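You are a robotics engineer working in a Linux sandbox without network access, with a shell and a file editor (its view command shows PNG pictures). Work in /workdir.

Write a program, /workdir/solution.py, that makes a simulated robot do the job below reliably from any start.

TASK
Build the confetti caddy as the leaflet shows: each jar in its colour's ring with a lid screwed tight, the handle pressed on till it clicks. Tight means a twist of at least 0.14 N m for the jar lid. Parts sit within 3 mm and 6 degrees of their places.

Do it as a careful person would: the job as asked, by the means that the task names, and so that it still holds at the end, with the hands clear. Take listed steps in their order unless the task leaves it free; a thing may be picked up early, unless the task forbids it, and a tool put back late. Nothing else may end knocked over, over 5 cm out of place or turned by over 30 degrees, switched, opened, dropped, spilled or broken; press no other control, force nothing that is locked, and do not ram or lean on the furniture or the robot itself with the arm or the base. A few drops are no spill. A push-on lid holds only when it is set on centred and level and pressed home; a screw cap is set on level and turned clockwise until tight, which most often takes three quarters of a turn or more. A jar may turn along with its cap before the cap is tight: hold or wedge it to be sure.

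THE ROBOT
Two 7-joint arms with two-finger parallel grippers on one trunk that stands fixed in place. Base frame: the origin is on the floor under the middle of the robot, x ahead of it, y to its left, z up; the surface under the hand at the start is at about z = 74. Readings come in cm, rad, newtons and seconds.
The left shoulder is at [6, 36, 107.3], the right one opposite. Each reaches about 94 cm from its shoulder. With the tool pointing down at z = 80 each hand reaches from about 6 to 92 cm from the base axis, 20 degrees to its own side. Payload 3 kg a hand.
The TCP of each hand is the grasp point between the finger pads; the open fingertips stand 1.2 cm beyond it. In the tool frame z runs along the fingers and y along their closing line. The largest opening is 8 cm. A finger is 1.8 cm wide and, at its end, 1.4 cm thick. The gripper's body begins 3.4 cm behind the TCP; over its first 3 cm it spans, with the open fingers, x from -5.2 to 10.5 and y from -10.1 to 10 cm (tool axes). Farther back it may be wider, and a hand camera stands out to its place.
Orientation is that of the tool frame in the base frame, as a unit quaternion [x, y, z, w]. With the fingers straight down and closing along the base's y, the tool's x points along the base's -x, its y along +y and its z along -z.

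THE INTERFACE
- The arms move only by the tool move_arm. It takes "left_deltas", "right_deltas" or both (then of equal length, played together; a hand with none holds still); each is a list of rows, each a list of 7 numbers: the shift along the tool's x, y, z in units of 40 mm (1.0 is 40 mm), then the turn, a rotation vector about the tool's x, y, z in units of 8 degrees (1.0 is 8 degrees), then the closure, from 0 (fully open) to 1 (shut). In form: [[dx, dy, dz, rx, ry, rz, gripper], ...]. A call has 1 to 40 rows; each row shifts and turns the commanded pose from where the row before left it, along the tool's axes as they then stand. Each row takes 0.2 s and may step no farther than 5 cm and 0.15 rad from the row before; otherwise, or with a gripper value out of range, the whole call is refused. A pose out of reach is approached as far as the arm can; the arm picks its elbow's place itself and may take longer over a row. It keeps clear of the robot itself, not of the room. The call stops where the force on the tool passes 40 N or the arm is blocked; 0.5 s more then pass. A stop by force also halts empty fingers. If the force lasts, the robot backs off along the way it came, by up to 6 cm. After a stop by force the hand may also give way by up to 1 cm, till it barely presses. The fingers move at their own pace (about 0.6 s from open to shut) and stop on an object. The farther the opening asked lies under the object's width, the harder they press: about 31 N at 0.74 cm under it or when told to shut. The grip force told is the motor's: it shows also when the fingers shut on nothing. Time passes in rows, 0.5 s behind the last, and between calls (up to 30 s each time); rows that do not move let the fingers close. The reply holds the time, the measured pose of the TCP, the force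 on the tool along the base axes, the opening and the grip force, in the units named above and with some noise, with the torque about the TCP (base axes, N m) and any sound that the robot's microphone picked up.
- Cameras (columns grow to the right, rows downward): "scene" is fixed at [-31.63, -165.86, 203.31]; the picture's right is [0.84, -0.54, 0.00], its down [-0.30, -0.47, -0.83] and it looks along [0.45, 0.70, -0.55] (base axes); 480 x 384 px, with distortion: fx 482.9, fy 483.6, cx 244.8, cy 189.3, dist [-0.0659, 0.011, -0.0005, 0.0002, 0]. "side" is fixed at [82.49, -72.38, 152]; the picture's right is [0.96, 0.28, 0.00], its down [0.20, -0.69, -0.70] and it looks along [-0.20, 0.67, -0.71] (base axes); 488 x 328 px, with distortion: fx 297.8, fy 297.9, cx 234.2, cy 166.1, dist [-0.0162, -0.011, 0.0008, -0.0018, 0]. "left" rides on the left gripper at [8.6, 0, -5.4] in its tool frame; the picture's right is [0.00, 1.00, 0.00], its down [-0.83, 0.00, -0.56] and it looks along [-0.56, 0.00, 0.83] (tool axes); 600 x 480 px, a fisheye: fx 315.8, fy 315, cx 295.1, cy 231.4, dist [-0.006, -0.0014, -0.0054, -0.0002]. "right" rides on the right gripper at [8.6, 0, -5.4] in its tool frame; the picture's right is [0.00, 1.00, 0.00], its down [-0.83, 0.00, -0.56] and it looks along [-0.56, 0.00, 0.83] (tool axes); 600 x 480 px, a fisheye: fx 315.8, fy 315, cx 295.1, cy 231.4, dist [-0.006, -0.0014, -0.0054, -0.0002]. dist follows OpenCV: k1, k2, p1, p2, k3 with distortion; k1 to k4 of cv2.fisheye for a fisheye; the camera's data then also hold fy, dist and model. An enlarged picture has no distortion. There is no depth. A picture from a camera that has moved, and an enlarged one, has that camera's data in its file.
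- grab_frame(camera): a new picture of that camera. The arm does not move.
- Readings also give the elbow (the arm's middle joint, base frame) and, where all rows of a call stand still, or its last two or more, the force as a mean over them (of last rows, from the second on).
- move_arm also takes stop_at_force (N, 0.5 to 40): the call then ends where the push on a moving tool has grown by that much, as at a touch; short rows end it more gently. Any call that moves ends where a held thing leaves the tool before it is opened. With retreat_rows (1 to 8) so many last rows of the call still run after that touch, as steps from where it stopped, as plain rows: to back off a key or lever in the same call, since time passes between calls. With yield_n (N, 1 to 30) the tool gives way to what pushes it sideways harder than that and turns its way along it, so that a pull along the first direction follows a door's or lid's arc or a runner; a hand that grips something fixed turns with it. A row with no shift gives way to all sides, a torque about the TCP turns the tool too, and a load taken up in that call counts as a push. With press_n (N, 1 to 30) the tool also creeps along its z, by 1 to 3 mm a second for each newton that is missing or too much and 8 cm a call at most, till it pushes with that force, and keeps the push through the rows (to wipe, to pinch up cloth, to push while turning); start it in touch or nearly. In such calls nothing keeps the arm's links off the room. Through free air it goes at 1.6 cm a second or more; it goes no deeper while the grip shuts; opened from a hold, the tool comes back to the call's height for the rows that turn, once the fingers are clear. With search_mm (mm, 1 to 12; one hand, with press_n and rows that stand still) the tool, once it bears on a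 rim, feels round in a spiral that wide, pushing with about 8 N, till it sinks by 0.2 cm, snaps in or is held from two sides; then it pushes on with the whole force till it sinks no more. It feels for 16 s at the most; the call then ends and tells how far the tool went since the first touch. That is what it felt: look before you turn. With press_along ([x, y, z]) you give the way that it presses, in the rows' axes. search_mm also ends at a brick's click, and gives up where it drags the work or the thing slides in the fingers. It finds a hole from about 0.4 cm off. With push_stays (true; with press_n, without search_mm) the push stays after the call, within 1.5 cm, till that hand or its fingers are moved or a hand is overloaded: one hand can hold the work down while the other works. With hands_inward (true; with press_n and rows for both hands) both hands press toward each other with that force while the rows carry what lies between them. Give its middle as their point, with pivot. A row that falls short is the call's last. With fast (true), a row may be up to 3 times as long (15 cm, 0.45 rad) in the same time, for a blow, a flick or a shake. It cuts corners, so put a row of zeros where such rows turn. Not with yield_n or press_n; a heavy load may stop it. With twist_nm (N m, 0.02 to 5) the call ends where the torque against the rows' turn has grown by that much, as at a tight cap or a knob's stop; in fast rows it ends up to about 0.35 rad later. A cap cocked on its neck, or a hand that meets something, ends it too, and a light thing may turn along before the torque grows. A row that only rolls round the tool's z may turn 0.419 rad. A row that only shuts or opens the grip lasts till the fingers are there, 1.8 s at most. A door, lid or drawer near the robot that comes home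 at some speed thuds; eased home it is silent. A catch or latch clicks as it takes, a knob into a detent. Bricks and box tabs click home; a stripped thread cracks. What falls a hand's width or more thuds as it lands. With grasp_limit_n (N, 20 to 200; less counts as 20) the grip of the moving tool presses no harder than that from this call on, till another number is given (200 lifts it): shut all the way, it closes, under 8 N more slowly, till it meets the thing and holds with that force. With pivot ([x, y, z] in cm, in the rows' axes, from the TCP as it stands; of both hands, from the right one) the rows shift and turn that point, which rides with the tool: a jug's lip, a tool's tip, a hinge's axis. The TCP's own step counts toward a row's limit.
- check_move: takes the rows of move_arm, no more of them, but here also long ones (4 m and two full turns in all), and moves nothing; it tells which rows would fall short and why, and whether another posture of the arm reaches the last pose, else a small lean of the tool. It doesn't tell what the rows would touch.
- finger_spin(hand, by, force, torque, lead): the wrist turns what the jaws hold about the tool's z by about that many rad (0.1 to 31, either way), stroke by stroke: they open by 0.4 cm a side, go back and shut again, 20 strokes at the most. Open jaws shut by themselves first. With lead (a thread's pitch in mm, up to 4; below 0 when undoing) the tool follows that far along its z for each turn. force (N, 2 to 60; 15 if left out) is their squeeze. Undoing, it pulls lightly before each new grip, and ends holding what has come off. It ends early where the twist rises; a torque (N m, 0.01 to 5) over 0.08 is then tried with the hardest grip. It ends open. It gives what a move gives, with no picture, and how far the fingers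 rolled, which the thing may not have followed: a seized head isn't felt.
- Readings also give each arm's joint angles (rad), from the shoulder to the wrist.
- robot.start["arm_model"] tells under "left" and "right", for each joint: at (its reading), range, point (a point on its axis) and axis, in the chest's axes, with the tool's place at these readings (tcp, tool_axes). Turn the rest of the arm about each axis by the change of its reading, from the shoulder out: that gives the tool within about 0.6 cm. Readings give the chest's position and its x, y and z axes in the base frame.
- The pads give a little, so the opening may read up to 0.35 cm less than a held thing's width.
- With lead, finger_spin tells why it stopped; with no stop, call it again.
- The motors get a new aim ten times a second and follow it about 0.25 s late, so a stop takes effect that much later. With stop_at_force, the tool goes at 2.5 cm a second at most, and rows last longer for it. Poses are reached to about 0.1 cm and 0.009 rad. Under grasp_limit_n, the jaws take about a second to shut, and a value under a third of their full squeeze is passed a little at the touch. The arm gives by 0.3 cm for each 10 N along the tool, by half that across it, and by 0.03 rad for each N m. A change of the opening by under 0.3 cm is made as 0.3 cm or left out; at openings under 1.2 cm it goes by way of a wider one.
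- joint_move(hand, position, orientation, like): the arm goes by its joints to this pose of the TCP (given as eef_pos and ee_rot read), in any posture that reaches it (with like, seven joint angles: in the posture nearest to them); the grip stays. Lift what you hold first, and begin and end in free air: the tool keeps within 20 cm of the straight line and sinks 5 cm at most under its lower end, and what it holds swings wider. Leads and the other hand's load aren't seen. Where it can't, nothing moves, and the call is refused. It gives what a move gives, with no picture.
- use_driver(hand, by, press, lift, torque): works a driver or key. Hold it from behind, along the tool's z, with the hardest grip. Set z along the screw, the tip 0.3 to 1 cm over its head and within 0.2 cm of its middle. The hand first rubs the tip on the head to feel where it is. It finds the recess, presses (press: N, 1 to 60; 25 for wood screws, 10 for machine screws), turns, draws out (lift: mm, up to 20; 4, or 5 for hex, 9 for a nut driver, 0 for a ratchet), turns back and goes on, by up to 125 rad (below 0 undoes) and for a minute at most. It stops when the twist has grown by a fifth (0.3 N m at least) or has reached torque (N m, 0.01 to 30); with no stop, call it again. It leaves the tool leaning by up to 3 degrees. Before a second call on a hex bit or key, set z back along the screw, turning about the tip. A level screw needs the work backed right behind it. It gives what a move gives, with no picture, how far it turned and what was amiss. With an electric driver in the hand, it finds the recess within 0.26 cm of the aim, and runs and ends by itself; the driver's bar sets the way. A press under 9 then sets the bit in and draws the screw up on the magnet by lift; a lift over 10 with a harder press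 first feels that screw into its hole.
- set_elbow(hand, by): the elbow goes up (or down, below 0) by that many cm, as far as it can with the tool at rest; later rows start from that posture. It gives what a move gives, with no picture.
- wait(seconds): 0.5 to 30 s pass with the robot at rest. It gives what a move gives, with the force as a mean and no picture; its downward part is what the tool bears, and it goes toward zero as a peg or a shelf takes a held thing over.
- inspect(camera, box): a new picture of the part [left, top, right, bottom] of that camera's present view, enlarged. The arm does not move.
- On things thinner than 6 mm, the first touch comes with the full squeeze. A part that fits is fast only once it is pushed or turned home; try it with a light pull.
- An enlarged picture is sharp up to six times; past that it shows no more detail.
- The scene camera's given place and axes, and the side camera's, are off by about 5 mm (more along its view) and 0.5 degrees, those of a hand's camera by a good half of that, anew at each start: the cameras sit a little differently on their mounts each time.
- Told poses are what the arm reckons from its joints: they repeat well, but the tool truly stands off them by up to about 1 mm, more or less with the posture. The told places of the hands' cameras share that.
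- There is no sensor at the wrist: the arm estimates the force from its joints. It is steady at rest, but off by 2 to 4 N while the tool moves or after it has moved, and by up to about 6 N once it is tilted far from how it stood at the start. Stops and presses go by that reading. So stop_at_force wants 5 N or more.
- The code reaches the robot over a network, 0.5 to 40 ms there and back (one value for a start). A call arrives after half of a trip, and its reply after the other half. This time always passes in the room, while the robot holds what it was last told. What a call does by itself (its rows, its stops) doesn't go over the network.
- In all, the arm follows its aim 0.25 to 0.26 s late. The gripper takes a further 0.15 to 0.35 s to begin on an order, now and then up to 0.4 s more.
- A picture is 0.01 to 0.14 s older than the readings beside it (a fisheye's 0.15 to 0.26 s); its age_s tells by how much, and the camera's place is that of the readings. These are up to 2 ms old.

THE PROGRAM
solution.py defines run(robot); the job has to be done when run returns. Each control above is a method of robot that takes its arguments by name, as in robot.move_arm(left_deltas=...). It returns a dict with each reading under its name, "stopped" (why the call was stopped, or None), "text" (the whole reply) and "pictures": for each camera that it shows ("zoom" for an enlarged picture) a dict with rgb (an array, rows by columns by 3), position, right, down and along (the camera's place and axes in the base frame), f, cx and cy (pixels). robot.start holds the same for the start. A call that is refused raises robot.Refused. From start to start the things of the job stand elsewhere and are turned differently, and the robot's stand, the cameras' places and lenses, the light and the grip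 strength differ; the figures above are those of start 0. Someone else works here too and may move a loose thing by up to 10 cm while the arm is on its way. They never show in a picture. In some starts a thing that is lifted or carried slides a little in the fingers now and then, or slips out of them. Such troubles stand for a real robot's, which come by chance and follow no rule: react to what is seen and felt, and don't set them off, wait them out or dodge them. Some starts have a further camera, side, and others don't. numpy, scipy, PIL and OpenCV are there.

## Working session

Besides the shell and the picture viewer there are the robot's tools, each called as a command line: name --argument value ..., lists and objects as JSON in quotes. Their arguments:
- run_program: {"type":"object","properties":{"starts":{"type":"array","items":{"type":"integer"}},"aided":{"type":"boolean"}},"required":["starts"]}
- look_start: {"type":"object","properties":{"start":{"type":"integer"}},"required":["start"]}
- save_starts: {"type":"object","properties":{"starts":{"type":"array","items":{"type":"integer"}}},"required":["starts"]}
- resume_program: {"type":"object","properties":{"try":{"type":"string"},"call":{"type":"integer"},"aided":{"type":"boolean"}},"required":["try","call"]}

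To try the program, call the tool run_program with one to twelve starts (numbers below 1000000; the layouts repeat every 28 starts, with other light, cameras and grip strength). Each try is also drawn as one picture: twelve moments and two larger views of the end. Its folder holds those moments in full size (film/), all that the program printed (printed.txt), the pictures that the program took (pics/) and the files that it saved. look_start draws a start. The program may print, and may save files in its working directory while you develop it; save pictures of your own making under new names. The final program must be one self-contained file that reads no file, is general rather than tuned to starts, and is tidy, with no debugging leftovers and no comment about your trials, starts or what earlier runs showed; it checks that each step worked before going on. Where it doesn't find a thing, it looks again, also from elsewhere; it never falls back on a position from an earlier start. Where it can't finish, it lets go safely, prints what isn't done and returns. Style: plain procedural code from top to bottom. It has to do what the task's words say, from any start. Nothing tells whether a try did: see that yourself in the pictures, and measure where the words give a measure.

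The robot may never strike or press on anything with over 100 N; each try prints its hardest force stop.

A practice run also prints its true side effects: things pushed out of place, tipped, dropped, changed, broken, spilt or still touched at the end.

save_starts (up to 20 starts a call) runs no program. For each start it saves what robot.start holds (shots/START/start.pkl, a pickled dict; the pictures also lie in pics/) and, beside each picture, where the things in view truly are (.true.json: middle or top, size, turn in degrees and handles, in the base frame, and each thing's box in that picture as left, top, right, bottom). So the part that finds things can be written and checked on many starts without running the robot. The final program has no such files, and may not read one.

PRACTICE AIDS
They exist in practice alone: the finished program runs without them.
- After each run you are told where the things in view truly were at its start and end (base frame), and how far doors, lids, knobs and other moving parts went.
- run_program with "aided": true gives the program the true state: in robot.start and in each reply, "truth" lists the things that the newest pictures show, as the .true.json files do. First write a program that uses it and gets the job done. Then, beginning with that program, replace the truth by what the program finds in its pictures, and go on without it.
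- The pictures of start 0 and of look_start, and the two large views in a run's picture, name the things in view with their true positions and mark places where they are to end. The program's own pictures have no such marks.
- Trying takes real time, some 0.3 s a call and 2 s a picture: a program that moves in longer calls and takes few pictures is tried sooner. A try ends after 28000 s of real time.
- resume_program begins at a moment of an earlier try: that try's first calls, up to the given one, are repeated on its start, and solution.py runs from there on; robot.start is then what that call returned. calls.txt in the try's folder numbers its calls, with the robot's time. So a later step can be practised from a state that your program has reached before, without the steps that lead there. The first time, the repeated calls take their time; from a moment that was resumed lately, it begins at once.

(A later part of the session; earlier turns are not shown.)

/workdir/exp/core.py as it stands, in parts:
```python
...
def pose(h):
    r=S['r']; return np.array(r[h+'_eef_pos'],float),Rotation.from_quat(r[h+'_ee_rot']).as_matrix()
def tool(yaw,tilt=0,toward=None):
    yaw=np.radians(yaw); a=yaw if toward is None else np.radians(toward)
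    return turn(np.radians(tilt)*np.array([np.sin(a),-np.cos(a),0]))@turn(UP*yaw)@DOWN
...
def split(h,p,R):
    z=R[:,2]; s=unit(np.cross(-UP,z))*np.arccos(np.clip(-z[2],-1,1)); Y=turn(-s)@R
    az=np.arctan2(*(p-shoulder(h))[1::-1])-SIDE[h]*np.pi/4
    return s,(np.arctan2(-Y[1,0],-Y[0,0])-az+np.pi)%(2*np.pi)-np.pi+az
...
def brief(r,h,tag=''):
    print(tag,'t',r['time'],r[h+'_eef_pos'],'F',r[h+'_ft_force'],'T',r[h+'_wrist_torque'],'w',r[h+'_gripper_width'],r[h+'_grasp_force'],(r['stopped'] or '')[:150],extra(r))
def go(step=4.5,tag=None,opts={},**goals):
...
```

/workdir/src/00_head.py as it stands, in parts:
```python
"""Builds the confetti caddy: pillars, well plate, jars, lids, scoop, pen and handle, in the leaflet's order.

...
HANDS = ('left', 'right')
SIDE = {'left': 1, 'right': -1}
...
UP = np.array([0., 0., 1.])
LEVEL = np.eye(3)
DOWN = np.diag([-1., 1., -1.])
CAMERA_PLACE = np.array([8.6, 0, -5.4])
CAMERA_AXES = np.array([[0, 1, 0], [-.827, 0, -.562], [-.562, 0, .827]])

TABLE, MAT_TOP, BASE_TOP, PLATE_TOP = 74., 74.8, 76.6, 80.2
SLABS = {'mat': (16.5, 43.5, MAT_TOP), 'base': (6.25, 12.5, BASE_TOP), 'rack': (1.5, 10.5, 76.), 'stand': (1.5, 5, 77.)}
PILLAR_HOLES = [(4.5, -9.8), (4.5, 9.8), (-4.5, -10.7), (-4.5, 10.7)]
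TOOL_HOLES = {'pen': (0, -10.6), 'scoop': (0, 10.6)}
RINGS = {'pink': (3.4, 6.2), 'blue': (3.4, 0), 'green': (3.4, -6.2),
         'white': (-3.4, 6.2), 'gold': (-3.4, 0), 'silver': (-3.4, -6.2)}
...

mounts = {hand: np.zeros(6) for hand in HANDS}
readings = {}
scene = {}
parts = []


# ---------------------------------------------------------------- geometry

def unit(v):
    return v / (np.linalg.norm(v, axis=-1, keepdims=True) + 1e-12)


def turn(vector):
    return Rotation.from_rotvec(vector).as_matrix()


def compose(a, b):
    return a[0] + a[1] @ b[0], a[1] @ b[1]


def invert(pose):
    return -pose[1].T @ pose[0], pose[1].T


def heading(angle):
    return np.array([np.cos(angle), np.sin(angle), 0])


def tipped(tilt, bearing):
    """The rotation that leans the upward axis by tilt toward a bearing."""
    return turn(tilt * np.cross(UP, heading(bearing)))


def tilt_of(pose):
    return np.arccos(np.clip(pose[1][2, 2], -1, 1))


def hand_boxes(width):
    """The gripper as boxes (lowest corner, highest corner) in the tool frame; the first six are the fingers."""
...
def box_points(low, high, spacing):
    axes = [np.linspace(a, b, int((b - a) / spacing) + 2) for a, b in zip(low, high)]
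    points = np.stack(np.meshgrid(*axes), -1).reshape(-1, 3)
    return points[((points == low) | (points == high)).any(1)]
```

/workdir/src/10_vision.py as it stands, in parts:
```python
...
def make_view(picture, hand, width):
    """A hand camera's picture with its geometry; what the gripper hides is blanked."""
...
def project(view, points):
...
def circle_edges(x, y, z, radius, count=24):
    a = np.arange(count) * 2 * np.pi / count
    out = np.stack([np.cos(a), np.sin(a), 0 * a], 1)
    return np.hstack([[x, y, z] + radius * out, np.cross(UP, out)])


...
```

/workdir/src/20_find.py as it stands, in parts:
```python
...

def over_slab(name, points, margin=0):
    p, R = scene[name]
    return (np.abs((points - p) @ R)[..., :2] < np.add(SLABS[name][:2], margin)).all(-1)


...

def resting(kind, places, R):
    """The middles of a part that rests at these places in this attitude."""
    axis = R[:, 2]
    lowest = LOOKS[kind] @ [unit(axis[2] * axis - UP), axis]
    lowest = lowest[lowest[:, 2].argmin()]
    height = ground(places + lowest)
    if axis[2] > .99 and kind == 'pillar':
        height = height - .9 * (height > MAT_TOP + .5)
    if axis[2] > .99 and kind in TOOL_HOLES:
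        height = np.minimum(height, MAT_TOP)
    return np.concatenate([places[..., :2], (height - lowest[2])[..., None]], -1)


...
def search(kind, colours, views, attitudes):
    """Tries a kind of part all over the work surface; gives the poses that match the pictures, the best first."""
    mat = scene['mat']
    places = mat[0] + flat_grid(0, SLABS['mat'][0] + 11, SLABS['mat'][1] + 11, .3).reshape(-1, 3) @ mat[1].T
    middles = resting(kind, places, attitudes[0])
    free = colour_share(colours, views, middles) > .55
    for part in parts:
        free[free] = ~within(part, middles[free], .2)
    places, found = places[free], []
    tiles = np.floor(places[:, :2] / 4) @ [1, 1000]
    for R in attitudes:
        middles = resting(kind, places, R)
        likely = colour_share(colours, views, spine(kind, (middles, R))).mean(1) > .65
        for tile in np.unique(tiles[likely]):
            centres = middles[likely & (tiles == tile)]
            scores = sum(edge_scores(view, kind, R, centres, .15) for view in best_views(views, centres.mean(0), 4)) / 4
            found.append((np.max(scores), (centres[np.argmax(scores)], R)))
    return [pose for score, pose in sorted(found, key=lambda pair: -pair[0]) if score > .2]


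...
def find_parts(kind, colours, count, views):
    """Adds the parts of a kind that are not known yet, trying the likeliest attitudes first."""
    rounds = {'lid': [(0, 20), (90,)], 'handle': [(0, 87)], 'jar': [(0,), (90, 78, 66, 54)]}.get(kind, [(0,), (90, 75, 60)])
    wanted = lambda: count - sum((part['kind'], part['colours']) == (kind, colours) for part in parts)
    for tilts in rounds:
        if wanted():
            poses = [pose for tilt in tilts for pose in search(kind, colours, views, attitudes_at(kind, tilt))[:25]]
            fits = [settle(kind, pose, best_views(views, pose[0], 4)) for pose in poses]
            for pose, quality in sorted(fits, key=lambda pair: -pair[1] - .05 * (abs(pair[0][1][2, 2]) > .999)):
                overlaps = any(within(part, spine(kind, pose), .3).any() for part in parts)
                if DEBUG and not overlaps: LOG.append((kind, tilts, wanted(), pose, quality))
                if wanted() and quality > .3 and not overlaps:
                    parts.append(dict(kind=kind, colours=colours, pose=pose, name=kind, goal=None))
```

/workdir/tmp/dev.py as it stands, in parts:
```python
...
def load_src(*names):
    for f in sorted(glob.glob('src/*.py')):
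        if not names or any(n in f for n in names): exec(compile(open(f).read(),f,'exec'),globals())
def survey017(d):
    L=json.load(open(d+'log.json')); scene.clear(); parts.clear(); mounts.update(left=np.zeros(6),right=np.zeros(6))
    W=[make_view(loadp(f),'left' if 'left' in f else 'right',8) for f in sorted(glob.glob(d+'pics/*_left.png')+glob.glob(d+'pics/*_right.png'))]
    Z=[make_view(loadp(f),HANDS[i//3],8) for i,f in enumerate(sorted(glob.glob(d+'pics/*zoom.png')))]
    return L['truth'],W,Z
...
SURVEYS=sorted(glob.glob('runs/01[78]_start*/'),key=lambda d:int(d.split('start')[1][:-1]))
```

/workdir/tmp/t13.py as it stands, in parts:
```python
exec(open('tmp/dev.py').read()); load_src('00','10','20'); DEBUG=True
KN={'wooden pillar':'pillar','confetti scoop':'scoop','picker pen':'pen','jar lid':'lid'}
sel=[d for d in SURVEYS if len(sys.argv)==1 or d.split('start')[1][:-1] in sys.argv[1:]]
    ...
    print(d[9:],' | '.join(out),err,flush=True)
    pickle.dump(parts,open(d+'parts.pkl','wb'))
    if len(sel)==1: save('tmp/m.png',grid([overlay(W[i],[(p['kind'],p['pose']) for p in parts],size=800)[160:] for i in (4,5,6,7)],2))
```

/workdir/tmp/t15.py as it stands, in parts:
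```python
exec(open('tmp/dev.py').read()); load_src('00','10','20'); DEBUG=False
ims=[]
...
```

```bash
cd /workdir && cat > src/30_arms.py <<'EOF'
# ---------------------------------------------------------------- moving the arms

def tool_pose(hand):
    return np.array(readings[hand + '_eef_pos'], float), Rotation.from_quat(readings[hand + '_ee_rot']).as_matrix()


def pointing(yaw, tilt=0, bearing=0):
    """A tool orientation: straight down and rolled by yaw, then tilted so that the fingers point toward a bearing."""
    return tipped(-tilt, bearing) @ turn(UP * yaw) @ DOWN


def raised(pose, height):
    return pose[0] + UP * height, pose[1]


def posture(hand, p, R):
    """For tool poses: how far the arm is stretched, whether its wrist can take them, the wrist's place and the forearm's way."""
    dot = lambda a, b: (a * b).sum(-1, keepdims=True)
    along, shoulder = R[..., 2], SHOULDERS[hand]
    outward = unit(p - 20.7 * along - shoulder)
    offset = -unit(outward - dot(outward, along) * along)
    for _ in range(8):
        wrist = p - 20.7 * along + 8.8 * offset
        stretch, way = np.linalg.norm(wrist - shoulder, axis=-1, keepdims=True), unit(wrist - shoulder)
        bend = np.arccos(np.clip((stretch ** 2 + 39.3 ** 2 - 32.7 ** 2) / (2 * stretch * 39.3), -1, 1)) + .21
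        forearm = np.cos(bend) * way - np.sin(bend) * unit(UP - way[..., 2:] * way)
        offset = unit(offset - unit(forearm - dot(forearm, along) * along))
    roll = -SIDE[hand] * np.arctan2(dot(np.cross(offset, R[..., 0]), along), dot(offset, R[..., 0]))
    roll = (roll + 1.25 * np.pi) % (2 * np.pi) - np.pi
    easy = (np.abs(roll) < 2.65) & (dot(forearm, along) < .95) & (dot(offset, outward * [1, 1, 0]) < 0) & (stretch > 26)
    return stretch[..., 0], easy[..., 0], wrist, forearm


def tilt_and_yaw(hand, pose):
    """Splits an orientation into tilt and yaw; the yaw wraps round where the wrist's roll ends."""
    p, R = pose
    tilt = swing(-UP, R[:, 2])
    level = turn(-tilt) @ R
    middle = np.arctan2(*(p - SHOULDERS[hand])[1::-1]) - SIDE[hand] * np.pi / 4
    return np.append(tilt, (np.arctan2(-level[1, 0], -level[0, 0]) - middle + np.pi) % (2 * np.pi) - np.pi + middle)


def line(hand, start, end, step=4.5):
    """The poses along a straight move that starts and ends gently."""
    a, b = tilt_and_yaw(hand, start), tilt_and_yaw(hand, end)
    steps = max(np.linalg.norm(end[0] - start[0]) / step, (np.linalg.norm((b - a)[:3]) + abs((b - a)[3])) / .14)
    count = int(1.25 * steps) + 1
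    shares = np.cumsum(np.minimum(np.minimum(np.arange(count) + 1, count - np.arange(count)), max(count / 5, 1)))
    return [(start[0] + (end[0] - start[0]) * t, turn((a + (b - a) * t)[:3]) @ pointing((a + (b - a) * t)[3]))
            for t in shares / shares[-1]]


def rows_for(hand, path):
    poses = [tool_pose(hand), *path]
    steps = [compose(invert(a), b) for a, b in zip(poses, poses[1:])]
    return [[*(p / 4).tolist(), *(Rotation.from_matrix(R).as_rotvec(degrees=True) / 8).tolist(), closures[hand]]
            for p, R in steps]


def play(robot, paths, **options):
    """Takes the hands along their paths; tells why they were stopped, if they were."""
    count = max(len(path) for path in paths.values())
    rows = {hand: rows_for(hand, path + path[-1:] * (count - len(path))) for hand, path in paths.items()}
    for first in range(0, count, 40):
        readings.update(robot.move_arm(**{hand + '_deltas': rows[hand][first:first + 40] for hand in rows}, **options))
        log_move(paths, options)  #dbg
        if readings['stopped']:
            break
    return readings['stopped']


def move(robot, **routes):
    """Moves the hands through free air by way of the given poses."""
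    paths = {}
    for hand, route in routes.items():
        paths[hand] = []
        for start, end in zip([tool_pose(hand), *route], route):
            paths[hand] += line(hand, start, end) + [end]
    stopped = play(robot, paths)
    for hand, route in routes.items():
        p, R = compose(invert(route[-1]), tool_pose(hand))
        if stopped or np.linalg.norm(p) > 1.2 or Rotation.from_matrix(R).magnitude() > .08:
            raise Trouble(f'the {hand} arm did not get to its aim')


def feel(robot, hand, end, force, step=.4):
    """Moves slowly toward a pose until the tool meets something; tells whether it did."""
    return bool(play(robot, {hand: line(hand, tool_pose(hand), end, step)}, stop_at_force=force))


def set_grip(robot, hand, width, **options):
    closures[hand] = float(np.clip(1 - width / 8, 0, 1))
    play(robot, {hand: [tool_pose(hand)]}, **options)
    return readings[hand + '_gripper_width']


def wide_view(robot, hand):
    return make_view(robot.grab_frame(camera=hand)['pictures'][hand], hand, readings[hand + '_gripper_width'])


def close_view(robot, hand, point, radius):
    """An enlarged picture of what lies within a radius of a point."""
    lens, (p, R) = robot.start['pictures'][hand], tool_pose(hand)
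    camera = dict(eye=p + R @ CAMERA_PLACE, axes=CAMERA_AXES @ R.T, f=(lens['f'], lens['f']),
                  middle=(lens['cx'], lens['cy']), fisheye=lens['dist'])
    size = np.array(lens['rgb'].shape[1::-1])
    half = np.clip(lens['f'] * np.arctan(radius / np.linalg.norm(point - camera['eye'])), 50, size.min() / 2 - 5)
    middle = np.clip(project(camera, point), half, size - half)
    box = [int(x) for x in (*(middle - half), *(middle + half))]
    return make_view(robot.inspect(camera=hand, box=box)['pictures']['zoom'], hand, readings[hand + '_gripper_width'])


EOF
cat > src/40_plan.py <<'EOF'
# ---------------------------------------------------------------- keeping clear of things

def block(pose, half_x, half_y, radius, top):
    """An obstacle: a rounded rectangle that reaches from the floor up to top."""
    return [*pose[0][:2], np.arctan2(pose[1][1, 0], pose[1][0, 0]), half_x, half_y, radius, top]


def wall(distance, top):
    """Keeps the hands out of the space behind the mat, where the leaflet and the bins stand."""
    return block(compose(scene['mat'], (np.array([SLABS['mat'][0] + distance + 30, 0, 0]), LEVEL)), 30, 90, 0, top)


def obstacles(*skipped):
    blocks = [block((scene['mat'][0], LEVEL), 200, 200, 0, TABLE), wall(5.2, 82), wall(8, 90), wall(11, 130),
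              block(scene['base'], 0, 0, .7, POST_TOP)]
    blocks += [block(pose, half_x, half_y, .2, pose[0][2]) for pose, half_x, half_y in slabs(*skipped)]
    for part in parts:
        if not any(part is other for other in skipped):
            p, R = part['pose']
            for radius, low, high in BULK[part['kind']]:
                ends = p + np.outer([low, high], R[:, 2])
                run = (ends[1] - ends[0])[:2]
                flat = (ends.mean(0), turn(UP * np.arctan2(run[1], run[0])))
                top = ends[:, 2].max() + radius * np.hypot(*R[:2, 2])
                rounding = radius * abs(R[2, 2])
                blocks.append(block(flat, np.hypot(*run) / 2, radius - rounding, rounding + .3, top + .05))
    return np.array(blocks, np.float32)


def distances(points, blocks):
    """How far each point is from the nearest obstacle."""
    x, y, yaw, half_x, half_y, radius, top = np.asarray(blocks, np.float32).T
    dx, dy, dz = (points[..., i, None].astype(np.float32) - c for i, c in enumerate((x, y, top)))
    signed = lambda a, b: np.hypot(np.maximum(a, 0), np.maximum(b, 0)) + np.minimum(np.maximum(a, b), 0)
    flat = signed(np.abs(dx * np.cos(yaw) + dy * np.sin(yaw)) - half_x, np.abs(dy * np.cos(yaw) - dx * np.sin(yaw)) - half_y)
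    return signed(flat - radius, dz).min(-1)


def hand_points(width):
    """Points on the gripper in the tool frame, and the room that each of them needs."""
    boxes = hand_boxes(width)
    fingers = np.vstack([box_points(low, high, .8) for low, high in boxes[:6]])
    body = np.vstack([*(box_points(low, high, 1.5) for low, high in boxes[6:]),
                      *(circle_edges(0, 0, z, 4.4)[:, :3] for z in (-10.5, -12.5, -14.5, -17))])
    return np.vstack([fingers, body]), np.repeat([.15, .5], [len(fingers), len(body)])


def surface(kind):
    """Points on a part, in its own frame."""
    points = [circle_edges(0, 0, z, radius, 16)[:, :3] for radius, low, high in BULK[kind]
              for z in np.linspace(low, high, int((high - low) / .5) + 2)]
    return np.vstack(points + [box_points((-6.25, -12.5, -.6), (6.25, 12.5, 0), 1.5)] * (kind == 'plate'))


def room(hand, tool, points, needs, blocks):
    """How much more room than they need the gripper, its load and the arm have at a tool pose."""
    _, _, wrist, forearm = posture(hand, *tool)
    arm = np.array([tool[0] - 20.7 * tool[1][:, 2], wrist, wrist - 10 * forearm, wrist - 20 * forearm])
    return min((distances(tool[0] + points @ tool[1].T, blocks) - needs).min(), distances(arm, blocks).min() - 7)


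def travel(robot, hand, goal):
    """Goes up, across above everything in the way, and down to a tool pose."""
    points, needs = hand_points(max(readings[hand + '_gripper_width'], 8 * (1 - closures[hand])))
    load = loads.get(hand)
    if load:
        carried = load['grasp'][0] + surface(load['kind']) @ load['grasp'][1].T
        points, needs = np.vstack([points, carried]), np.append(needs, np.full(len(carried), .5))
    blocks, start = np.vstack([obstacles(*loads.values()), wall(2, 83)]), tool_pose(hand)
    for level, back in itertools.product(np.arange(max(start[0][2], goal[0][2]), 125, 2), (0, 8)):
        tops = [(np.array([p[0] - b, p[1], level]), R) for (p, R), b in ((start, 0), (start, back), (goal, back), (goal, 0))]
        if all(room(hand, pose, points, needs, blocks) > 1.2 for pose in line(hand, tops[1], tops[2], 2)):
            route = [*tops, goal]
            return move(robot, **{hand: [b for a, b in zip([start, *route], route) if b is goal or not np.allclose(a[0], b[0])
                                         or not np.allclose(a[1], b[1])]})
    raise Trouble(f'no free way for the {hand} hand')


def park(robot, hand):
    place = np.array([min(scene['base'][0][0] - 16, 52), scene['base'][0][1] + 42 * SIDE[hand], 100])
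    if np.linalg.norm(tool_pose(hand)[0] - place) > 12:
        travel(robot, hand, (place, DOWN))


# ---------------------------------------------------------------- choosing grasps

def grasps(kind):
    """The ways to hold a part: (its pose in the tool frame, the width gripped, how much less good the hold is)."""
    points, found = surface(kind), []
    for height, width, steepest, penalty in GRIPS[kind]:
        for pitch in np.radians(np.arange(-steepest, steepest + 1, 7.5)):
            R = turn([0, pitch, 0]) @ DOWN
            p = UP * .25 - height * R[:, 2]
            boxes = hand_boxes(width + .1) + np.repeat([0, .3], [6, 5])[:, None, None] * [[-1], [1]]
            placed = (p + points @ R.T)[:, None]
            if not ((placed > boxes[:, 0]) & (placed < boxes[:, 1])).all(2).any():
                found.append(((p, R), width, penalty))
    return found


def tool_choices(pose, grasp):
    """The tool poses all round a part's axis that hold it in a given way."""
    p, R = pose
    R = R @ turn(AROUND[:, None] * UP) @ grasp[1].T
    return p - R @ grasp[0], R


def grasp_costs(part, pose, ways):
    """How awkward it is to hold a part at a pose: by hand, way of holding, and turn round the part's axis."""
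    blocks = obstacles(part, *part.get('on', []))
    blocks = blocks[[distances(pose[0], [b]) < 25 for b in blocks]]
    costs = np.full((2, len(ways), len(AROUND)), np.inf)
    for g, (grasp, width, penalty) in enumerate(ways):
        places, Rs = tool_choices(pose, grasp)
        points, needs = hand_points(width + OPENING)
        tilts = np.arccos(np.clip(-Rs[:, 2, 2], -1, 1))
        postures = [posture(hand, places, Rs) for hand in HANDS]
        usable = [easy & (stretch < 70.3) & (tilts < 1.2) for stretch, easy, _, _ in postures]
        for a in np.flatnonzero(np.any(usable, 0)):
            placed = places[a] + points @ Rs[a].T
            if placed[:, 2].min() < TABLE:
                continue
            spare, behind = distances(placed, blocks) - needs, distances(placed, [wall(2, 83)])
            if spare.min() < 0 or behind[np.abs(points[:, 1]) > 5.2].min() < 0:
                continue
            cost = penalty + 3 * tilts[a] ** 2 + 3 * Rs[a, 2, 1] ** 2 + .2 * (1 + Rs[a, 0, 0]) + max(0, 1 - behind.min())
            cost += max(0, 1 - spare[placed[:, 2] > pose[0][2] - .3].min()) ** 2 * 2 + 4 * max(0, .15 - spare.min())
            for h, (stretch, _, wrist, _) in enumerate(postures):
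                if usable[h][a] and distances(wrist[a], blocks) > 7:
                    costs[h, g, a] = cost + max(0, stretch[a] - 67) ** 2 / 10
    return costs


def rests_for(part, lying):
    """Free places where a part can be put down to be taken up again in another way, or by the other hand."""
    kind, blocks = part['kind'], obstacles(part)
    spots = scene['base'][0] + np.array([(x, y, 0) for x in (-15.5, -11) for y in range(-24, 25, 4)]) @ scene['base'][1].T
    free = np.minimum(distances(spots * [1, 1, 0] + UP * 75.2, blocks[blocks[:, 6] > 75]), 8) - np.abs(spots[:, 1]) / 20
    chosen = []
    for spot in spots[np.argsort(-free)]:
        if len(chosen) < 3 and all(np.linalg.norm(spot - other) > 7 for other in chosen):
            chosen.append(spot)
    if lying:
        attitudes = [tipped(np.radians(LYING[kind]), bearing) for bearing in np.arange(8) * np.pi / 4] if kind in LYING else []
    else:
        attitudes = [LEVEL] * (kind in ('jar', 'lid', 'handle'))
    poses = [(resting(kind, spot, R), R) for spot in chosen[:2 if lying else 3] for R in attitudes]
    rests = [dict(pose=pose, depth=0, mark=None) for pose in poses
             if distances(pose[0] + surface(kind) @ pose[1].T, blocks[blocks[:, 6] > 75]).min() > 1]
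    holes = [seat_for(name) for name in SEATS if kind in SEATS[name][0] and not lying and not part_in(name)]
    return rests + holes * (kind in ('pillar', 'pen', 'scoop'))


def plan(part, seat):
    """The next move that brings a part toward its seat, by way of two rests at most. None if there is no way."""
    ways = grasps(part['kind'])
    over_turns = lambda costs: costs if part['kind'] == 'plate' else costs.min(2, keepdims=True)
    starts = [part['pose']] + [(part['pose'][0], part['pose'][1] @ DOWN)] * (part['kind'] == 'pillar')
    firsts = [grasp_costs(part, pose, ways) for pose in starts]
    stops = [seat]
    tables = [grasp_costs(part, seat['pose'], ways)]
    best = (np.inf,)
    for stage in range(3):
        if stage:
            more = rests_for(part, lying=stage == 2)
            stops, tables = stops + more, tables + [grasp_costs(part, rest['pose'], ways) for rest in more]
        links = np.array([[(over_turns(a) + over_turns(b)).min() + REGRASP for b in tables] for a in tables])
        onward = np.minimum(links[:, 0], (links + links[:, 0]).min(1))
        onward[0] = 0
        for start, first in zip(starts, firsts):
            for stop, table, rest in zip(stops, tables, onward):
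                total = over_turns(first) + over_turns(table) + rest
                if total.min() < best[0]:
                    best = total.min(), np.unravel_index(total.argmin(), total.shape), start, first, stop, table
        if best[0] < REGRASP * (1 + 2 * stage):
            break
    if np.isinf(best[0]):
        return None
    cost, (h, g, a), start, first, stop, table = best
    turns = [a, a] if part['kind'] == 'plate' else [first[h, g].argmin(), table[h, g].argmin()]
    take, give = (tool_choices(pose, ways[g][0])[1][i] for pose, i in zip((start, stop['pose']), turns))
    return dict(cost=cost, hand=HANDS[h], grasp=ways[g][0], width=ways[g][1], start=start, stop=stop, take=take, give=give,
                arc=np.isfinite(table[h, g]))


EOF
python - <<'EOF'
s=open('src/00_head.py').read()
s=s.replace("CAMERA_PLACE =","SHOULDERS = {'left': np.array([6, 36, 107.3]), 'right': np.array([6, -36, 107.3])}\nCAMERA_PLACE =",1)
s=s.replace("TABLE, MAT_TOP, BASE_TOP, PLATE_TOP = 74., 74.8, 76.6, 80.2","TABLE, MAT_TOP, BASE_TOP, POST_TOP = 74., 74.8, 76.6, 84.")
s=s.replace("""mounts = {hand""","""
# The room that each part takes, as cylinders: (radius, from height, to height).
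BULK = {'pillar': [(.8, -1.5, 1.5), (.39, -2.4, 2.4)], 'jar': [(1.9, -4.4, 3.1), (1.7, 3.1, 3.3), (1.5, 3.3, 4.4)],
        'lid': [(1.7, -.7, .7)], 'scoop': [(.55, -5.2, 2.4), (1.05, 2.9, 5.2)], 'pen': [(.58, -5.6, 5.6)],
        'handle': [(1.18, -4, -2), (.85, -2, 1.8), (1.58, 2, 3.6), (1.2, 3.6, 4)], 'plate': [(1.1, 0, 2.2)]}
# Where each part can be gripped: (height of the pads' middle, width, steepest slant in degrees, cost).
GRIPS = {'pillar': [(.85, 1.6, 30, 0), (.4, 1.6, 67.5, .3)],
         'jar': [(4.35, 3, 7.5, 0), (4.5, 3, 22.5, .1), (4.65, 3, 37.5, .3), (1.5, 3.8, 135, 2), (-1, 3.8, 135, 2), (-3.1, 3.8, 135, 3)],
         'lid': [(.5, 3.4, 7.5, 0), (.7, 3.4, 22.5, .3), (.85, 3.4, 30, 1)],
         'scoop': [(4.2, 2.1, 67.5, 0)], 'pen': [(2.8, 1.16, 67.5, 0)],
         'handle': [(2.9, 3.16, 135, 0), (0, 1.7, 135, .5)], 'plate': [(1.3, 2.2, 7.5, 0), (1.55, 2.2, 30, .2)]}
LYING = {'pillar': 90, 'jar': 90, 'handle': 86, 'scoop': 86, 'pen': 90}
AROUND = np.arange(24) * np.pi / 12
OPENING = 1.2
REGRASP = 4

# The seats, in the leaflet's order: (what fits, place on the base, height of the seated part, depth, what marks it).
SEATS = {**{f'pillar {i + 1}': (('pillar',), place, 78.1, .9, 'pin hole') for i, place in enumerate(PILLAR_HOLES)},
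         'well plate': (('plate',), (0, 0), 80.2, 4.4, 'post'),
         **{f'{colour} jar': (('jar',), place, 81., 3.7, 'ring') for colour, place in RINGS.items()},
         **{f'{colour} lid': (('lid',), place, 85.5, .7, 'jar') for colour, place in RINGS.items()},
         'pen': (('pen', 'scoop'), TOOL_HOLES['pen'], 81.2, 4.6, 'tool hole'),
         'scoop': (('scoop', 'pen'), TOOL_HOLES['scoop'], 80.8, 4.6, 'tool hole'),
         'handle': (('handle',), (0, 0), 86.4, 1.6, 'post')}

mounts = {hand""")
s=s.replace("""parts = []
""","""parts = []
loads = {}
closures = {hand: 0. for hand in HANDS}


class Trouble(Exception):
    \"\"\"Something is not as it should be; the job goes on after a new look at everything.\"\"\"
""")
s=s.replace('''def tilt_of(''','''def swing(start, end):
    """The shortest turn from one direction to another, as a rotation vector."""
    return unit(np.cross(start, end)) * np.arccos(np.clip(start @ end, -1, 1))


def tilt_of(''')
s=s.replace("""    return turn(tilt * np.cross(UP, heading(bearing)))""","""    return turn(tilt * np.cross(UP, heading(bearing)))""")
open('src/00_head.py','w').write(s)
s=open('src/20_find.py').read()
a=s.index("def over_slab"); b=s.index("def resting")
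s=s[:a]+'''def slabs(*skipped):
    """What lies flat on the table: (pose of the top's middle, half sizes)."""
    plates = [part for part in parts if part['kind'] == 'plate' and not any(part is other for other in skipped)]
    return [(scene[name], *SLABS[name][:2]) for name in SLABS if name in scene] + [(part['pose'], 6.25, 12.5) for part in plates]


def ground(points):
    """The height of the table, or of what lies flat on it, under some points."""
    return np.max([np.where((np.abs((points - p) @ R)[..., :2] < size).all(-1), p[2], TABLE) for (p, R), *size in slabs()], 0)


def part_in(name):
    return next((part for part in parts if part['seat'] == name), None)


def seat_for(name):
    _, place, height, depth, mark = SEATS[name]
    p, R = compose(scene['base'], (np.array([*place, height - BASE_TOP]), LEVEL))
    return dict(name=name, pose=(p, R), depth=depth, mark=mark)


'''+s[b:]
s=s.replace("name=kind, goal=None","name=kind, seat=None")
open('src/20_find.py','w').write(s)
EOF
cat > tmp/t16.py <<'EOF'
exec(open('tmp/dev.py').read()); load_src('00','10','20','30','40')
KN={'wooden pillar':'pillar','confetti scoop':'scoop','picker pen':'pen','jar lid':'lid','well plate':'plate'}
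def level(R):
    a=R[:,2]; 
    if abs(a[2])>.999: return R
    y=unit(np.cross(UP,a)); return np.column_stack([np.cross(y,a),y,a])
def desc(R): return '%d/%d'%(np.degrees(np.arccos(-R[2,2])),np.degrees(np.arctan2(-R[1,0],-R[0,0])))
for d in [d for d in SURVEYS if len(sys.argv)==1 or d.split('start')[1][:-1] in sys.argv[1:]]:
    T=json.load(open(d+'log.json'))['truth']; m,base,mat=pickle.load(open(d+'cal.pkl','rb')); scene.clear(); scene.update(base=base,mat=mat)
    pl=np.array([t for t in T if t['name']=='well plate'][0]['centre'])
    scene['rack']=(np.r_[pl[:2]+[-13.5,1],76],LEVEL); scene['stand']=(np.r_[pl[:2]+[-20.8,5.5],77],LEVEL)
    parts[:]=pickle.load(open(d+'parts.pkl','rb')); parts.append(dict(kind='plate',pose=(pl-[0,0,.8],LEVEL),colours=None))
    wh=['white','silver']
    for p in parts:
        p['seat']=None; p['pose']=(p['pose'][0],level(p['pose'][1])); p['name']=(wh.pop() if p['colours']==('white',) else p['colours'][0])+' jar' if p['kind']=='jar' else p['kind']
    out=[]; t0=time.time()
    for name in SEATS:
        seat=seat_for(name); kind=SEATS[name][0][0]
        c=[p for p in parts if p['kind']==kind and not p['seat'] and (kind!='jar' or p['name']==name)]
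        if not c: out.append(name+':none'); continue
        c.sort(key=lambda p:(tilt_of(p['pose'])>.1,np.linalg.norm(p['pose'][0]-seat['pose'][0]))); p=c[0]; s=''
        for k in range(4):
            if kind=='lid': p['on']=[q for q in parts if q['seat']==name.replace('lid','jar')]
            P=plan(p,seat)
            if P is None: s+='FAIL'; break
            s+='%s %s>%s %.1f%s'%(P['hand'][0].upper(),desc(P['take']),desc(P['give']),P['cost'],' arc%d'%P['arc'].sum() if kind=='lid' else '')
            p['pose']=P['stop']['pose'][0],level(P['stop']['pose'][1])
            if P['stop'] is seat: break
            s+=' ~%s~ '%P['stop'].get('name','%d'%np.degrees(tilt_of(p['pose'])))
        p['pose']=seat['pose']; p['seat']=name
        if 'FAIL' in s or k or P['cost']>3 or (kind=='lid' and P['arc'].sum()<10): out.append(name+': '+s)
    print(d[9:],base[0][:2].round(0),'%.0fs'%(time.time()-t0),' | '.join(out),flush=True)
EOF
(python tmp/t16.py 0 1 2 3 4 > tmp/a.txt 2>&1 &  python tmp/t16.py 10 11 12 20 24 > tmp/b.txt 2>&1; wait); cat tmp/a.txt tmp/b.txt
```

```text
start0/ [74.  0.] 16s blue lid: R 7/-30>7/44 1.8 arc9 | silver lid: FAIL | pen: L 22/-45>22/-15 3.5 | handle: L 2/4>4/135 8.1 ~86~ R 41/135>45/0 3.8
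/workdir/tmp/t16.py:7: RuntimeWarning: invalid value encountered in arccos
  def desc(R): return '%d/%d'%(np.degrees(np.arccos(-R[2,2])),np.degrees(np.arctan2(-R[1,0],-R[0,0])))
Traceback (most recent call last):
  File "/workdir/tmp/t16.py", line 26, in <module>
    s+='%s %s>%s %.1f%s'%(P['hand'][0].upper(),desc(P['take']),desc(P['give']),P['cost'],' arc%d'%P['arc'].sum() if kind=='lid' else '')
                                               ~~~~^^^^^^^^^^^
  File "/workdir/tmp/t16.py", line 7, in desc
    def desc(R): return '%d/%d'%(np.degrees(np.arccos(-R[2,2])),np.degrees(np.arctan2(-R[1,0],-R[0,0])))
                        ~~~~~~~^~~~~~~~~~~~~~~~~~~~~~~~~~~~~~~~~~~~~~~~~~~~~~~~~~~~~~~~~~~~~~~~~~~~~~~~~
ValueError: cannot convert float NaN to integer
start10/ [59.  0.] 23s blue jar: FAIL | green lid: FAIL | handle: R 2/10>3/135 8.1 ~86~ R 48/135>37/0 3.8
start11/ [64. -4.] 15s pillar 4: FAIL | pink lid: FAIL | handle: R 48/155>37/-14 4.4
start12/ [69. -4.] 19s pillar 4: FAIL | white lid: FAIL | silver lid: FAIL | handle: R 11/-2>11/-135 8.6 ~86~ L 41/-135>45/0 3.8
start20/ [79. 11.] 23s pink jar: R 0/0>0/0 4.1 ~0~ L 7/0>7/0 0.1 | white jar: R 29/14>29/30 3.7 | gold jar: FAIL | pink lid: R 0/89>0/0 7.5 arc11 ~0~ L 0/0>0/-44 1.1 arc21 | blue lid: FAIL | green lid: R 31/-119>30/-149 6.5 arc3 | gold lid: R 13/15>15/-134 3.3 arc3 | silver lid: R 7/-30>7/45 2.1 arc9 | pen: L 22/-30>22/-14 3.5 | handle: FAIL
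start24/ [64.  5.] 22s pillar 4: FAIL | blue jar: FAIL | handle: R 3/79>4/0 9.2 ~86~ R 48/180>37/0 3.8
```

```bash
cd /workdir && python - <<'EOF'
s=open('tmp/t16.py').read()
s=s.replace("np.arccos(-R[2,2])","np.arccos(min(1,-R[2,2]))")
s=s.replace("if P is None: s+='FAIL'; break","""if P is None:
                ws=grasps(kind); a=grasp_costs(p,p['pose'],ws); b=grasp_costs(p,seat['pose'],ws); pit=lambda c:sorted({(round(-w[0][0]@w[0][1][:,2]+.25*w[0][1][2,2],1).item(),int(np.degrees(np.arctan2(-w[0][1][0,2],-w[0][1][2,2])))) for w,x in zip(ws,c.min((0,2))) if x<99})
                s+='FAIL %s %s pick %s place %s'%((p['pose'][0]-base[0]*[1,1,0]).round(1),p['pose'][1][:,2].round(2),pit(a)[:12],pit(b)[:6]); break""")
s=s.replace("if 'FAIL' in s or k or P['cost']>3 or (kind=='lid' and P['arc'].sum()<10)","if 'FAIL' in s or (V and (k or P['cost']>3 or (kind=='lid' and P['arc'].sum()<10)))").replace("KN={","V=os.environ.get('V')\nKN={").replace("' | '.join(out)","'\\n    '.join(out)")
open('tmp/t16.py','w').write(s)
EOF
(python tmp/t16.py 0 1 2 3 4 > tmp/a.txt 2>&1 &  python tmp/t16.py 10 11 12 20 24 > tmp/b.txt 2>&1; wait); cat tmp/a.txt tmp/b.txt
```

```text
start0/ [74.  0.] 17s silver lid: FAIL [ 21.4 -19.9  75.4] [ 0.03  1.   -0.01] pick [] place [(0.5, -7), (0.5, 0), (0.5, 7), (0.7, -22), (0.7, -15), (0.7, -7)]
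start1/ [69. -4.] 24s blue jar: FAIL [ 18.9 -17.4  77.2] [ 0.92 -0.    0.38] pick [] place [(1.5, -29), (1.5, -22), (1.5, -15), (1.5, -7), (1.5, 7), (1.5, 15)]
    gold lid: FAIL [-21.  -32.1  74.7] [0. 0. 1.] pick [] place [(0.5, -7), (0.5, 0), (0.5, 7), (0.7, -22), (0.7, -15), (0.7, -7)]
    handle: FAIL [-7.4 17.9 76.1] [ 1.   -0.02  0.07] pick [] place [(2.9, -67), (2.9, -59), (2.9, -52), (2.9, -45), (2.9, -37), (2.9, -29)]
start2/ [79.  0.] 18s pillar 4: FAIL [-12.8  25.9  75.6] [0.99 0.17 0.01] pick [] place [(0.4, -45), (0.4, -37), (0.4, -29), (0.4, -22), (0.4, -15), (0.4, -7)]
    silver lid: FAIL [-20.8 -38.9  74.7] [0. 0. 1.] pick [] place [(0.5, -7), (0.5, 0), (0.5, 7), (0.7, -22), (0.7, -15), (0.7, -7)]
    pen: FAIL [-15.3  38.   80.4] [0. 0. 1.] pick [(2.8, -67), (2.8, -59), (2.8, -52), (2.8, -45), (2.8, -37), (2.8, -29), (2.8, -22), (2.8, -15), (2.8, -7), (2.8, 0), (2.8, 7), (2.8, 15)] place [(2.8, -67), (2.8, -59), (2.8, -52), (2.8, -45), (2.8, -37), (2.8, -29)]
    handle: FAIL [-9.6  8.9 76.1] [0.48 0.87 0.07] pick [] place [(2.9, -67), (2.9, -59), (2.9, -52), (2.9, -45), (2.9, -37), (2.9, -29)]
start3/ [64. 10.] 20s blue jar: FAIL [ 17.7 -15.5  77.9] [0.81 0.02 0.59] pick [] place [(1.5, -29), (1.5, -22), (1.5, -15), (1.5, -7), (1.5, 7), (1.5, 15)]
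start4/ [79. -4.] 18s pen: FAIL [-15.3  38.   80.4] [0. 0. 1.] pick [(2.8, -67), (2.8, -59), (2.8, -52), (2.8, -45), (2.8, -37), (2.8, -29), (2.8, -22), (2.8, -15), (2.8, -7), (2.8, 0), (2.8, 7), (2.8, 15)] place [(2.8, -67), (2.8, -59), (2.8, -52), (2.8, -45), (2.8, -37), (2.8, -29)]
    scoop:none
    handle: FAIL [-7.5 14.9 76. ] [-0.72 -0.69  0.06] pick [] place [(2.9, -67), (2.9, -59), (2.9, -52), (2.9, -45), (2.9, -37), (2.9, -29)]
start10/ [59.  0.] 25s blue jar: FAIL [ 17.4 -21.9  76.5] [ 0.98 -0.07  0.17] pick [] place [(1.5, -52), (1.5, -37), (1.5, -29), (1.5, -22), (1.5, -15), (1.5, -7)]
    green lid: FAIL [-20.8 -22.4  74.7] [0. 0. 1.] pick [] place [(0.5, -7), (0.5, 0), (0.5, 7), (0.7, -22), (0.7, -15), (0.7, -7)]
start11/ [64. -4.] 17s pillar 4: FAIL [-11.9  30.3  76. ] [-0.89  0.02  0.45] pick [] place [(0.4, -67), (0.4, -59), (0.4, -52), (0.4, -45), (0.4, -37), (0.4, -29)]
    pink lid: FAIL [ 23.4 -11.2  74.7] [0. 0. 1.] pick [] place [(0.5, -7), (0.5, 0), (0.5, 7), (0.7, -22), (0.7, -15), (0.7, -7)]
start12/ [69. -4.] 22s pillar 4: FAIL [15.8 -2.1 74.8] [ 1.    0.08 -0.02] pick [] place [(0.4, -67), (0.4, -59), (0.4, -52), (0.4, -45), (0.4, -37), (0.4, -29)]
    white lid: FAIL [-21.  -32.   74.7] [0. 0. 1.] pick [] place [(0.5, -7), (0.5, 0), (0.5, 7), (0.7, -22), (0.7, -15), (0.7, -7)]
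    silver lid: FAIL [-20.5 -40.2  74.7] [0. 0. 1.] pick [] place [(0.5, -7), (0.5, 0), (0.5, 7), (0.7, -22), (0.7, -15), (0.7, -7)]
start20/ [79. 11.] 30s gold jar: FAIL [ 11.5 -14.7  79.2] [0. 0. 1.] pick [] place [(1.5, -67), (1.5, -59), (1.5, -52), (1.5, -37), (1.5, -29), (1.5, -22)]
    blue lid: FAIL [-20.6 -19.   74.7] [0. 0. 1.] pick [] place [(0.5, -7), (0.5, 7), (0.7, -22), (0.7, -15), (0.7, -7), (0.7, 7)]
    handle: FAIL [-14.9   9.7  76.1] [0.3  0.95 0.07] pick [] place [(2.9, -67), (2.9, -59), (2.9, -52), (2.9, -45), (2.9, -37), (2.9, -29)]
start24/ [64.  5.] 29s pillar 4: FAIL [-12.9  27.5  75.8] [-1.    0.05  0.07] pick [] place [(0.4, -67), (0.4, -59), (0.4, -52), (0.4, -45), (0.4, -37), (0.4, -29)]
    blue jar: FAIL [ 17.5 -20.7  76.3] [0.99 0.01 0.14] pick [] place [(1.5, -29), (1.5, -22), (1.5, -15), (1.5, -7), (1.5, 7), (1.5, 15)]
```

```bash
cd /workdir && python - <<'EOF'
s=open('src/00_head.py').read()
a=s.index("GRIPS = {"); b=s.index("LYING =")
s=s[:a]+"""GRIPS = {'pillar': [(.85, 1.6, 30, 0), (.4, 1.6, 135, .3)],
         'jar': [(4.35, 3, 7.5, 0), (4.5, 3, 22.5, .1), (4.7, 3, 52.5, .3), (1.5, 3.8, 135, 2), (-1, 3.8, 135, 2),
                 (-3.1, 3.8, 135, 3)],
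         'lid': [(.5, 3.4, 7.5, 0), (.7, 3.4, 22.5, .3), (.85, 3.4, 30, 1)],
         'scoop': [(4.2, 2.1, 112.5, 0)], 'pen': [(3, 1.16, 112.5, 0), (3.6, 1.16, 45, .5)],
         'handle': [(2.9, 3.16, 135, 0), (0, 1.7, 135, .5), (-3, 2.36, 135, 1.5)],
         'plate': [(1.3, 2.2, 7.5, 0), (1.55, 2.2, 30, .2)]}
"""+s[b:]
open('src/00_head.py','w').write(s)
s=open('src/40_plan.py').read()
a=s.index("def grasps("); b=s.index("def grasp_costs")
s=s[:a]+'''def grasps(kind):
    """The ways to hold a part: (its pose in the tool frame, the width gripped, how much less good the hold is)."""
    points, found = surface(kind), []
    for height, width, steepest, penalty in GRIPS[kind]:
        boxes = hand_boxes(width + .1) + np.repeat([0, .3], [6, 5])[:, None, None] * [[-1], [1]]
        for pitch in np.radians(np.arange(-steepest, steepest + 1, 7.5)):
            R = turn([0, pitch, 0]) @ DOWN
            # The fingertips must not reach past the underside of a lying part.
            shy = max(0, .9 * (abs(R[0, 2]) + abs(R[2, 2])) - width / 2 + .27) * (abs(pitch) > .7)
            p = UP * .25 - height * R[:, 2] + shy * np.sign(R[2, 0]) * R[:, 0]
            placed = (p + points @ R.T)[:, None]
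            if not ((placed > boxes[:, 0]) & (placed < boxes[:, 1])).all(2).any():
                found.append(((p, R), width, penalty + shy))
    return found


def tool_choices(pose, grasp):
    """The tool poses all round a part's axis that hold it in a given way."""
    p, R = pose
    if abs(R[2, 2]) < .995:
        R = tipped(tilt_of(pose), np.arctan2(R[1, 2], R[0, 2])) @ turn(UP * np.arctan2(R[1, 2], R[0, 2]))
    R = R @ turn(AROUND[:, None] * UP) @ grasp[1].T
    return p - R @ grasp[0], R


'''+s[b:]
s=s.replace("stretch < 70.3","stretch < 71.2").replace("max(0, stretch[a] - 67) ** 2 / 10","max(0, stretch[a] - 67) ** 3 / 20")
open('src/40_plan.py','w').write(s)
s=open('src/20_find.py').read()
s=s.replace("""    return [pose for score, pose in sorted(found, key=lambda pair: -pair[0]) if score > .2]""","""    kept = []
    for score, pose in sorted(found, key=lambda pair: -pair[0]):
        if score > .15 and sum(np.linalg.norm(pose[0] - other[0]) < 2 for other in kept) < 2:
            kept.append(pose)
    return kept""")
open('src/20_find.py','w').write(s)
s=open('tmp/t16.py').read()
a=s.index("    for name in SEATS:"); b=s.index("            if P is None:")
s=s[:a]+'''    parts[:]=[p for p in parts if (p['pose'][0]-base[0])[0]<21]
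    todo=list(SEATS); post={}
    while todo:
        name=todo.pop(0); seat=seat_for(name); kind=SEATS[name][0][0]
        c=[p for p in parts if p['kind']==kind and not p['seat'] and (kind!='jar' or p['name']==name)]
        if not c: out.append(name+':none'); continue
        c.sort(key=lambda p:(tilt_of(p['pose'])>.1,np.linalg.norm(p['pose'][0]-seat['pose'][0]))); p=c[0]; s=''
        if kind=='jar' and name not in post and plan(p,seat) is None:
            post[name]=1; todo.insert(sum('jar' in t for t in todo),name); continue
        for k in range(4):
            if kind=='lid': p['on']=[q for q in parts if q['seat']==name.replace('lid','jar')]
            P=plan(p,seat)
'''+s[b:]
open('tmp/t16.py','w').write(s)
EOF
(python tmp/t13.py 1 2 8 9 > tmp/a.txt 2>&1 &  python tmp/t13.py 10 11 12 20 25 > tmp/b.txt 2>&1; wait); cat tmp/a.txt tmp/b.txt | sed 's/.*| lid/lid/'
(python tmp/t16.py 1 2 3 4 > tmp/a.txt 2>&1 &  python tmp/t16.py 10 11 12 20 24 > tmp/b.txt 2>&1; wait); cat tmp/a.txt tmp/b.txt | cut -c1-200
```

```text
lid 0.80/0.48 6 | han 0.81/0.31 7 | pil 0.52/0.24 1 [('lid', [47.9, -36.7, 75.2], 0.25)]
lid 0.69/0.31 6 | han 0.79/0.37 6 | pil 0.58/0.27 14 []
lid 0.75/0.36 6 | han 0.78/0.35 7 | pil 0.60/0.26 1 []
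lid 0.76/0.46 6 | han 0.79/0.30 7 | pil 0.54/0.21 1 []
lid 0.70/0.45 6 | han 0.65/0.31 6 | pil 0.35/0.25 1 []
lid 0.32/0.31 6 | han 0.87/0.33 6 | pil 0.42/0.28 16 [('jar', [41.8, -36.3, 78.4], 0.3), ('jar', [63.0, -46.4, 79.2], 0.32), ('lid', [48.6, -33.7, 75.5], 0.26), ('lid', [50.7, -41.2, 75.5], 0.29)]
lid 0.74/0.34 7 | han 0.79/0.31 7 | pil 0.47/0.30 17 []
lid 0.63/0.32 6 | han 0.83/0.31 6 | pil 0.58/0.26 1 []
lid 0.76/0.34 6 | han 0.82/0.31 6 | pil 0.58/0.28 15 [('lid', [42.8, -40.4, 75.2], 0.48)]
start1/ [69. -4.] 49s blue jar: FAIL [ 18.9 -17.4  77.2] [ 0.92 -0.    0.38] pick [] place [(4.3, -7), (4.3, 7), (4.4, 0), (4.5, -22), (4.5, -15), (4.5, -7)]
    handle: FAIL [-7.4 17.9 76.1] [ 1.   -0.02  0.07] pick [] place [(2.9, -67), (2.9, -59), (2.9, -52), (2.9, -45), (2.9, -37), (2.9, -29)]
start2/ [79.  0.] 32s pillar 4: FAIL [-12.8  25.9  75.6] [0.99 0.17 0.01] pick [(0.4, 52), (0.4, 59)] place [(0.4, -52), (0.4, -45), (0.4, -37), (0.4, -29), (0.4, -22), (0.4, -15)]
    handle: FAIL [-9.6  8.9 76.1] [0.48 0.87 0.07] pick [] place [(2.9, -67), (2.9, -59), (2.9, -52), (2.9, -45), (2.9, -37), (2.9, -29)]
start3/ [64. 10.] 42s blue jar: FAIL [ 17.7 -15.5  77.9] [0.81 0.02 0.59] pick [] place [(4.3, -7), (4.3, 7), (4.4, 0), (4.5, -22), (4.5, -15), (4.5, -7)]
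start4/ [79. -4.] 29s scoop:none
    handle: FAIL [-7.5 14.9 76. ] [-0.72 -0.69  0.06] pick [] place [(2.9, -67), (2.9, -59), (2.9, -52), (2.9, -45), (2.9, -37), (2.9, -29)]
start10/ [59.  0.] 50s blue jar: FAIL [ 17.4 -21.9  76.5] [ 0.98 -0.07  0.17] pick [] place [(4.3, -7), (4.3, 7), (4.4, 0), (4.5, -22), (4.5, -15), (4.5, -7)]
start11/ [64. -4.] 28s silver lid:none
start12/ [69. -4.] 38s pillar 4: FAIL [15.8 -2.1 74.8] [ 1.    0.08 -0.02] pick [] place [(0.4, -67), (0.4, -59), (0.4, -52), (0.4, -45), (0.4, -37), (0.4, -29)]
start20/ [79. 11.] 54s gold jar: FAIL [ 11.5 -14.7  79.2] [0. 0. 1.] pick [] place [(4.3, -7), (4.3, 7), (4.4, 0), (4.5, -22), (4.5, -15), (4.5, -7)]
    handle: FAIL [-14.9   9.8  76.1] [0.3  0.95 0.07] pick [] place [(2.9, -67), (2.9, -59), (2.9, -52), (2.9, -45), (2.9, -37), (2.9, -29)]
start24/ [64.  5.] 53s blue jar: FAIL [ 17.5 -20.7  76.3] [0.99 0.01 0.14] pick [] place [(4.3, -7), (4.3, 7), (4.4, 0), (4.5, -22), (4.5, -15), (4.5, -7)]
```

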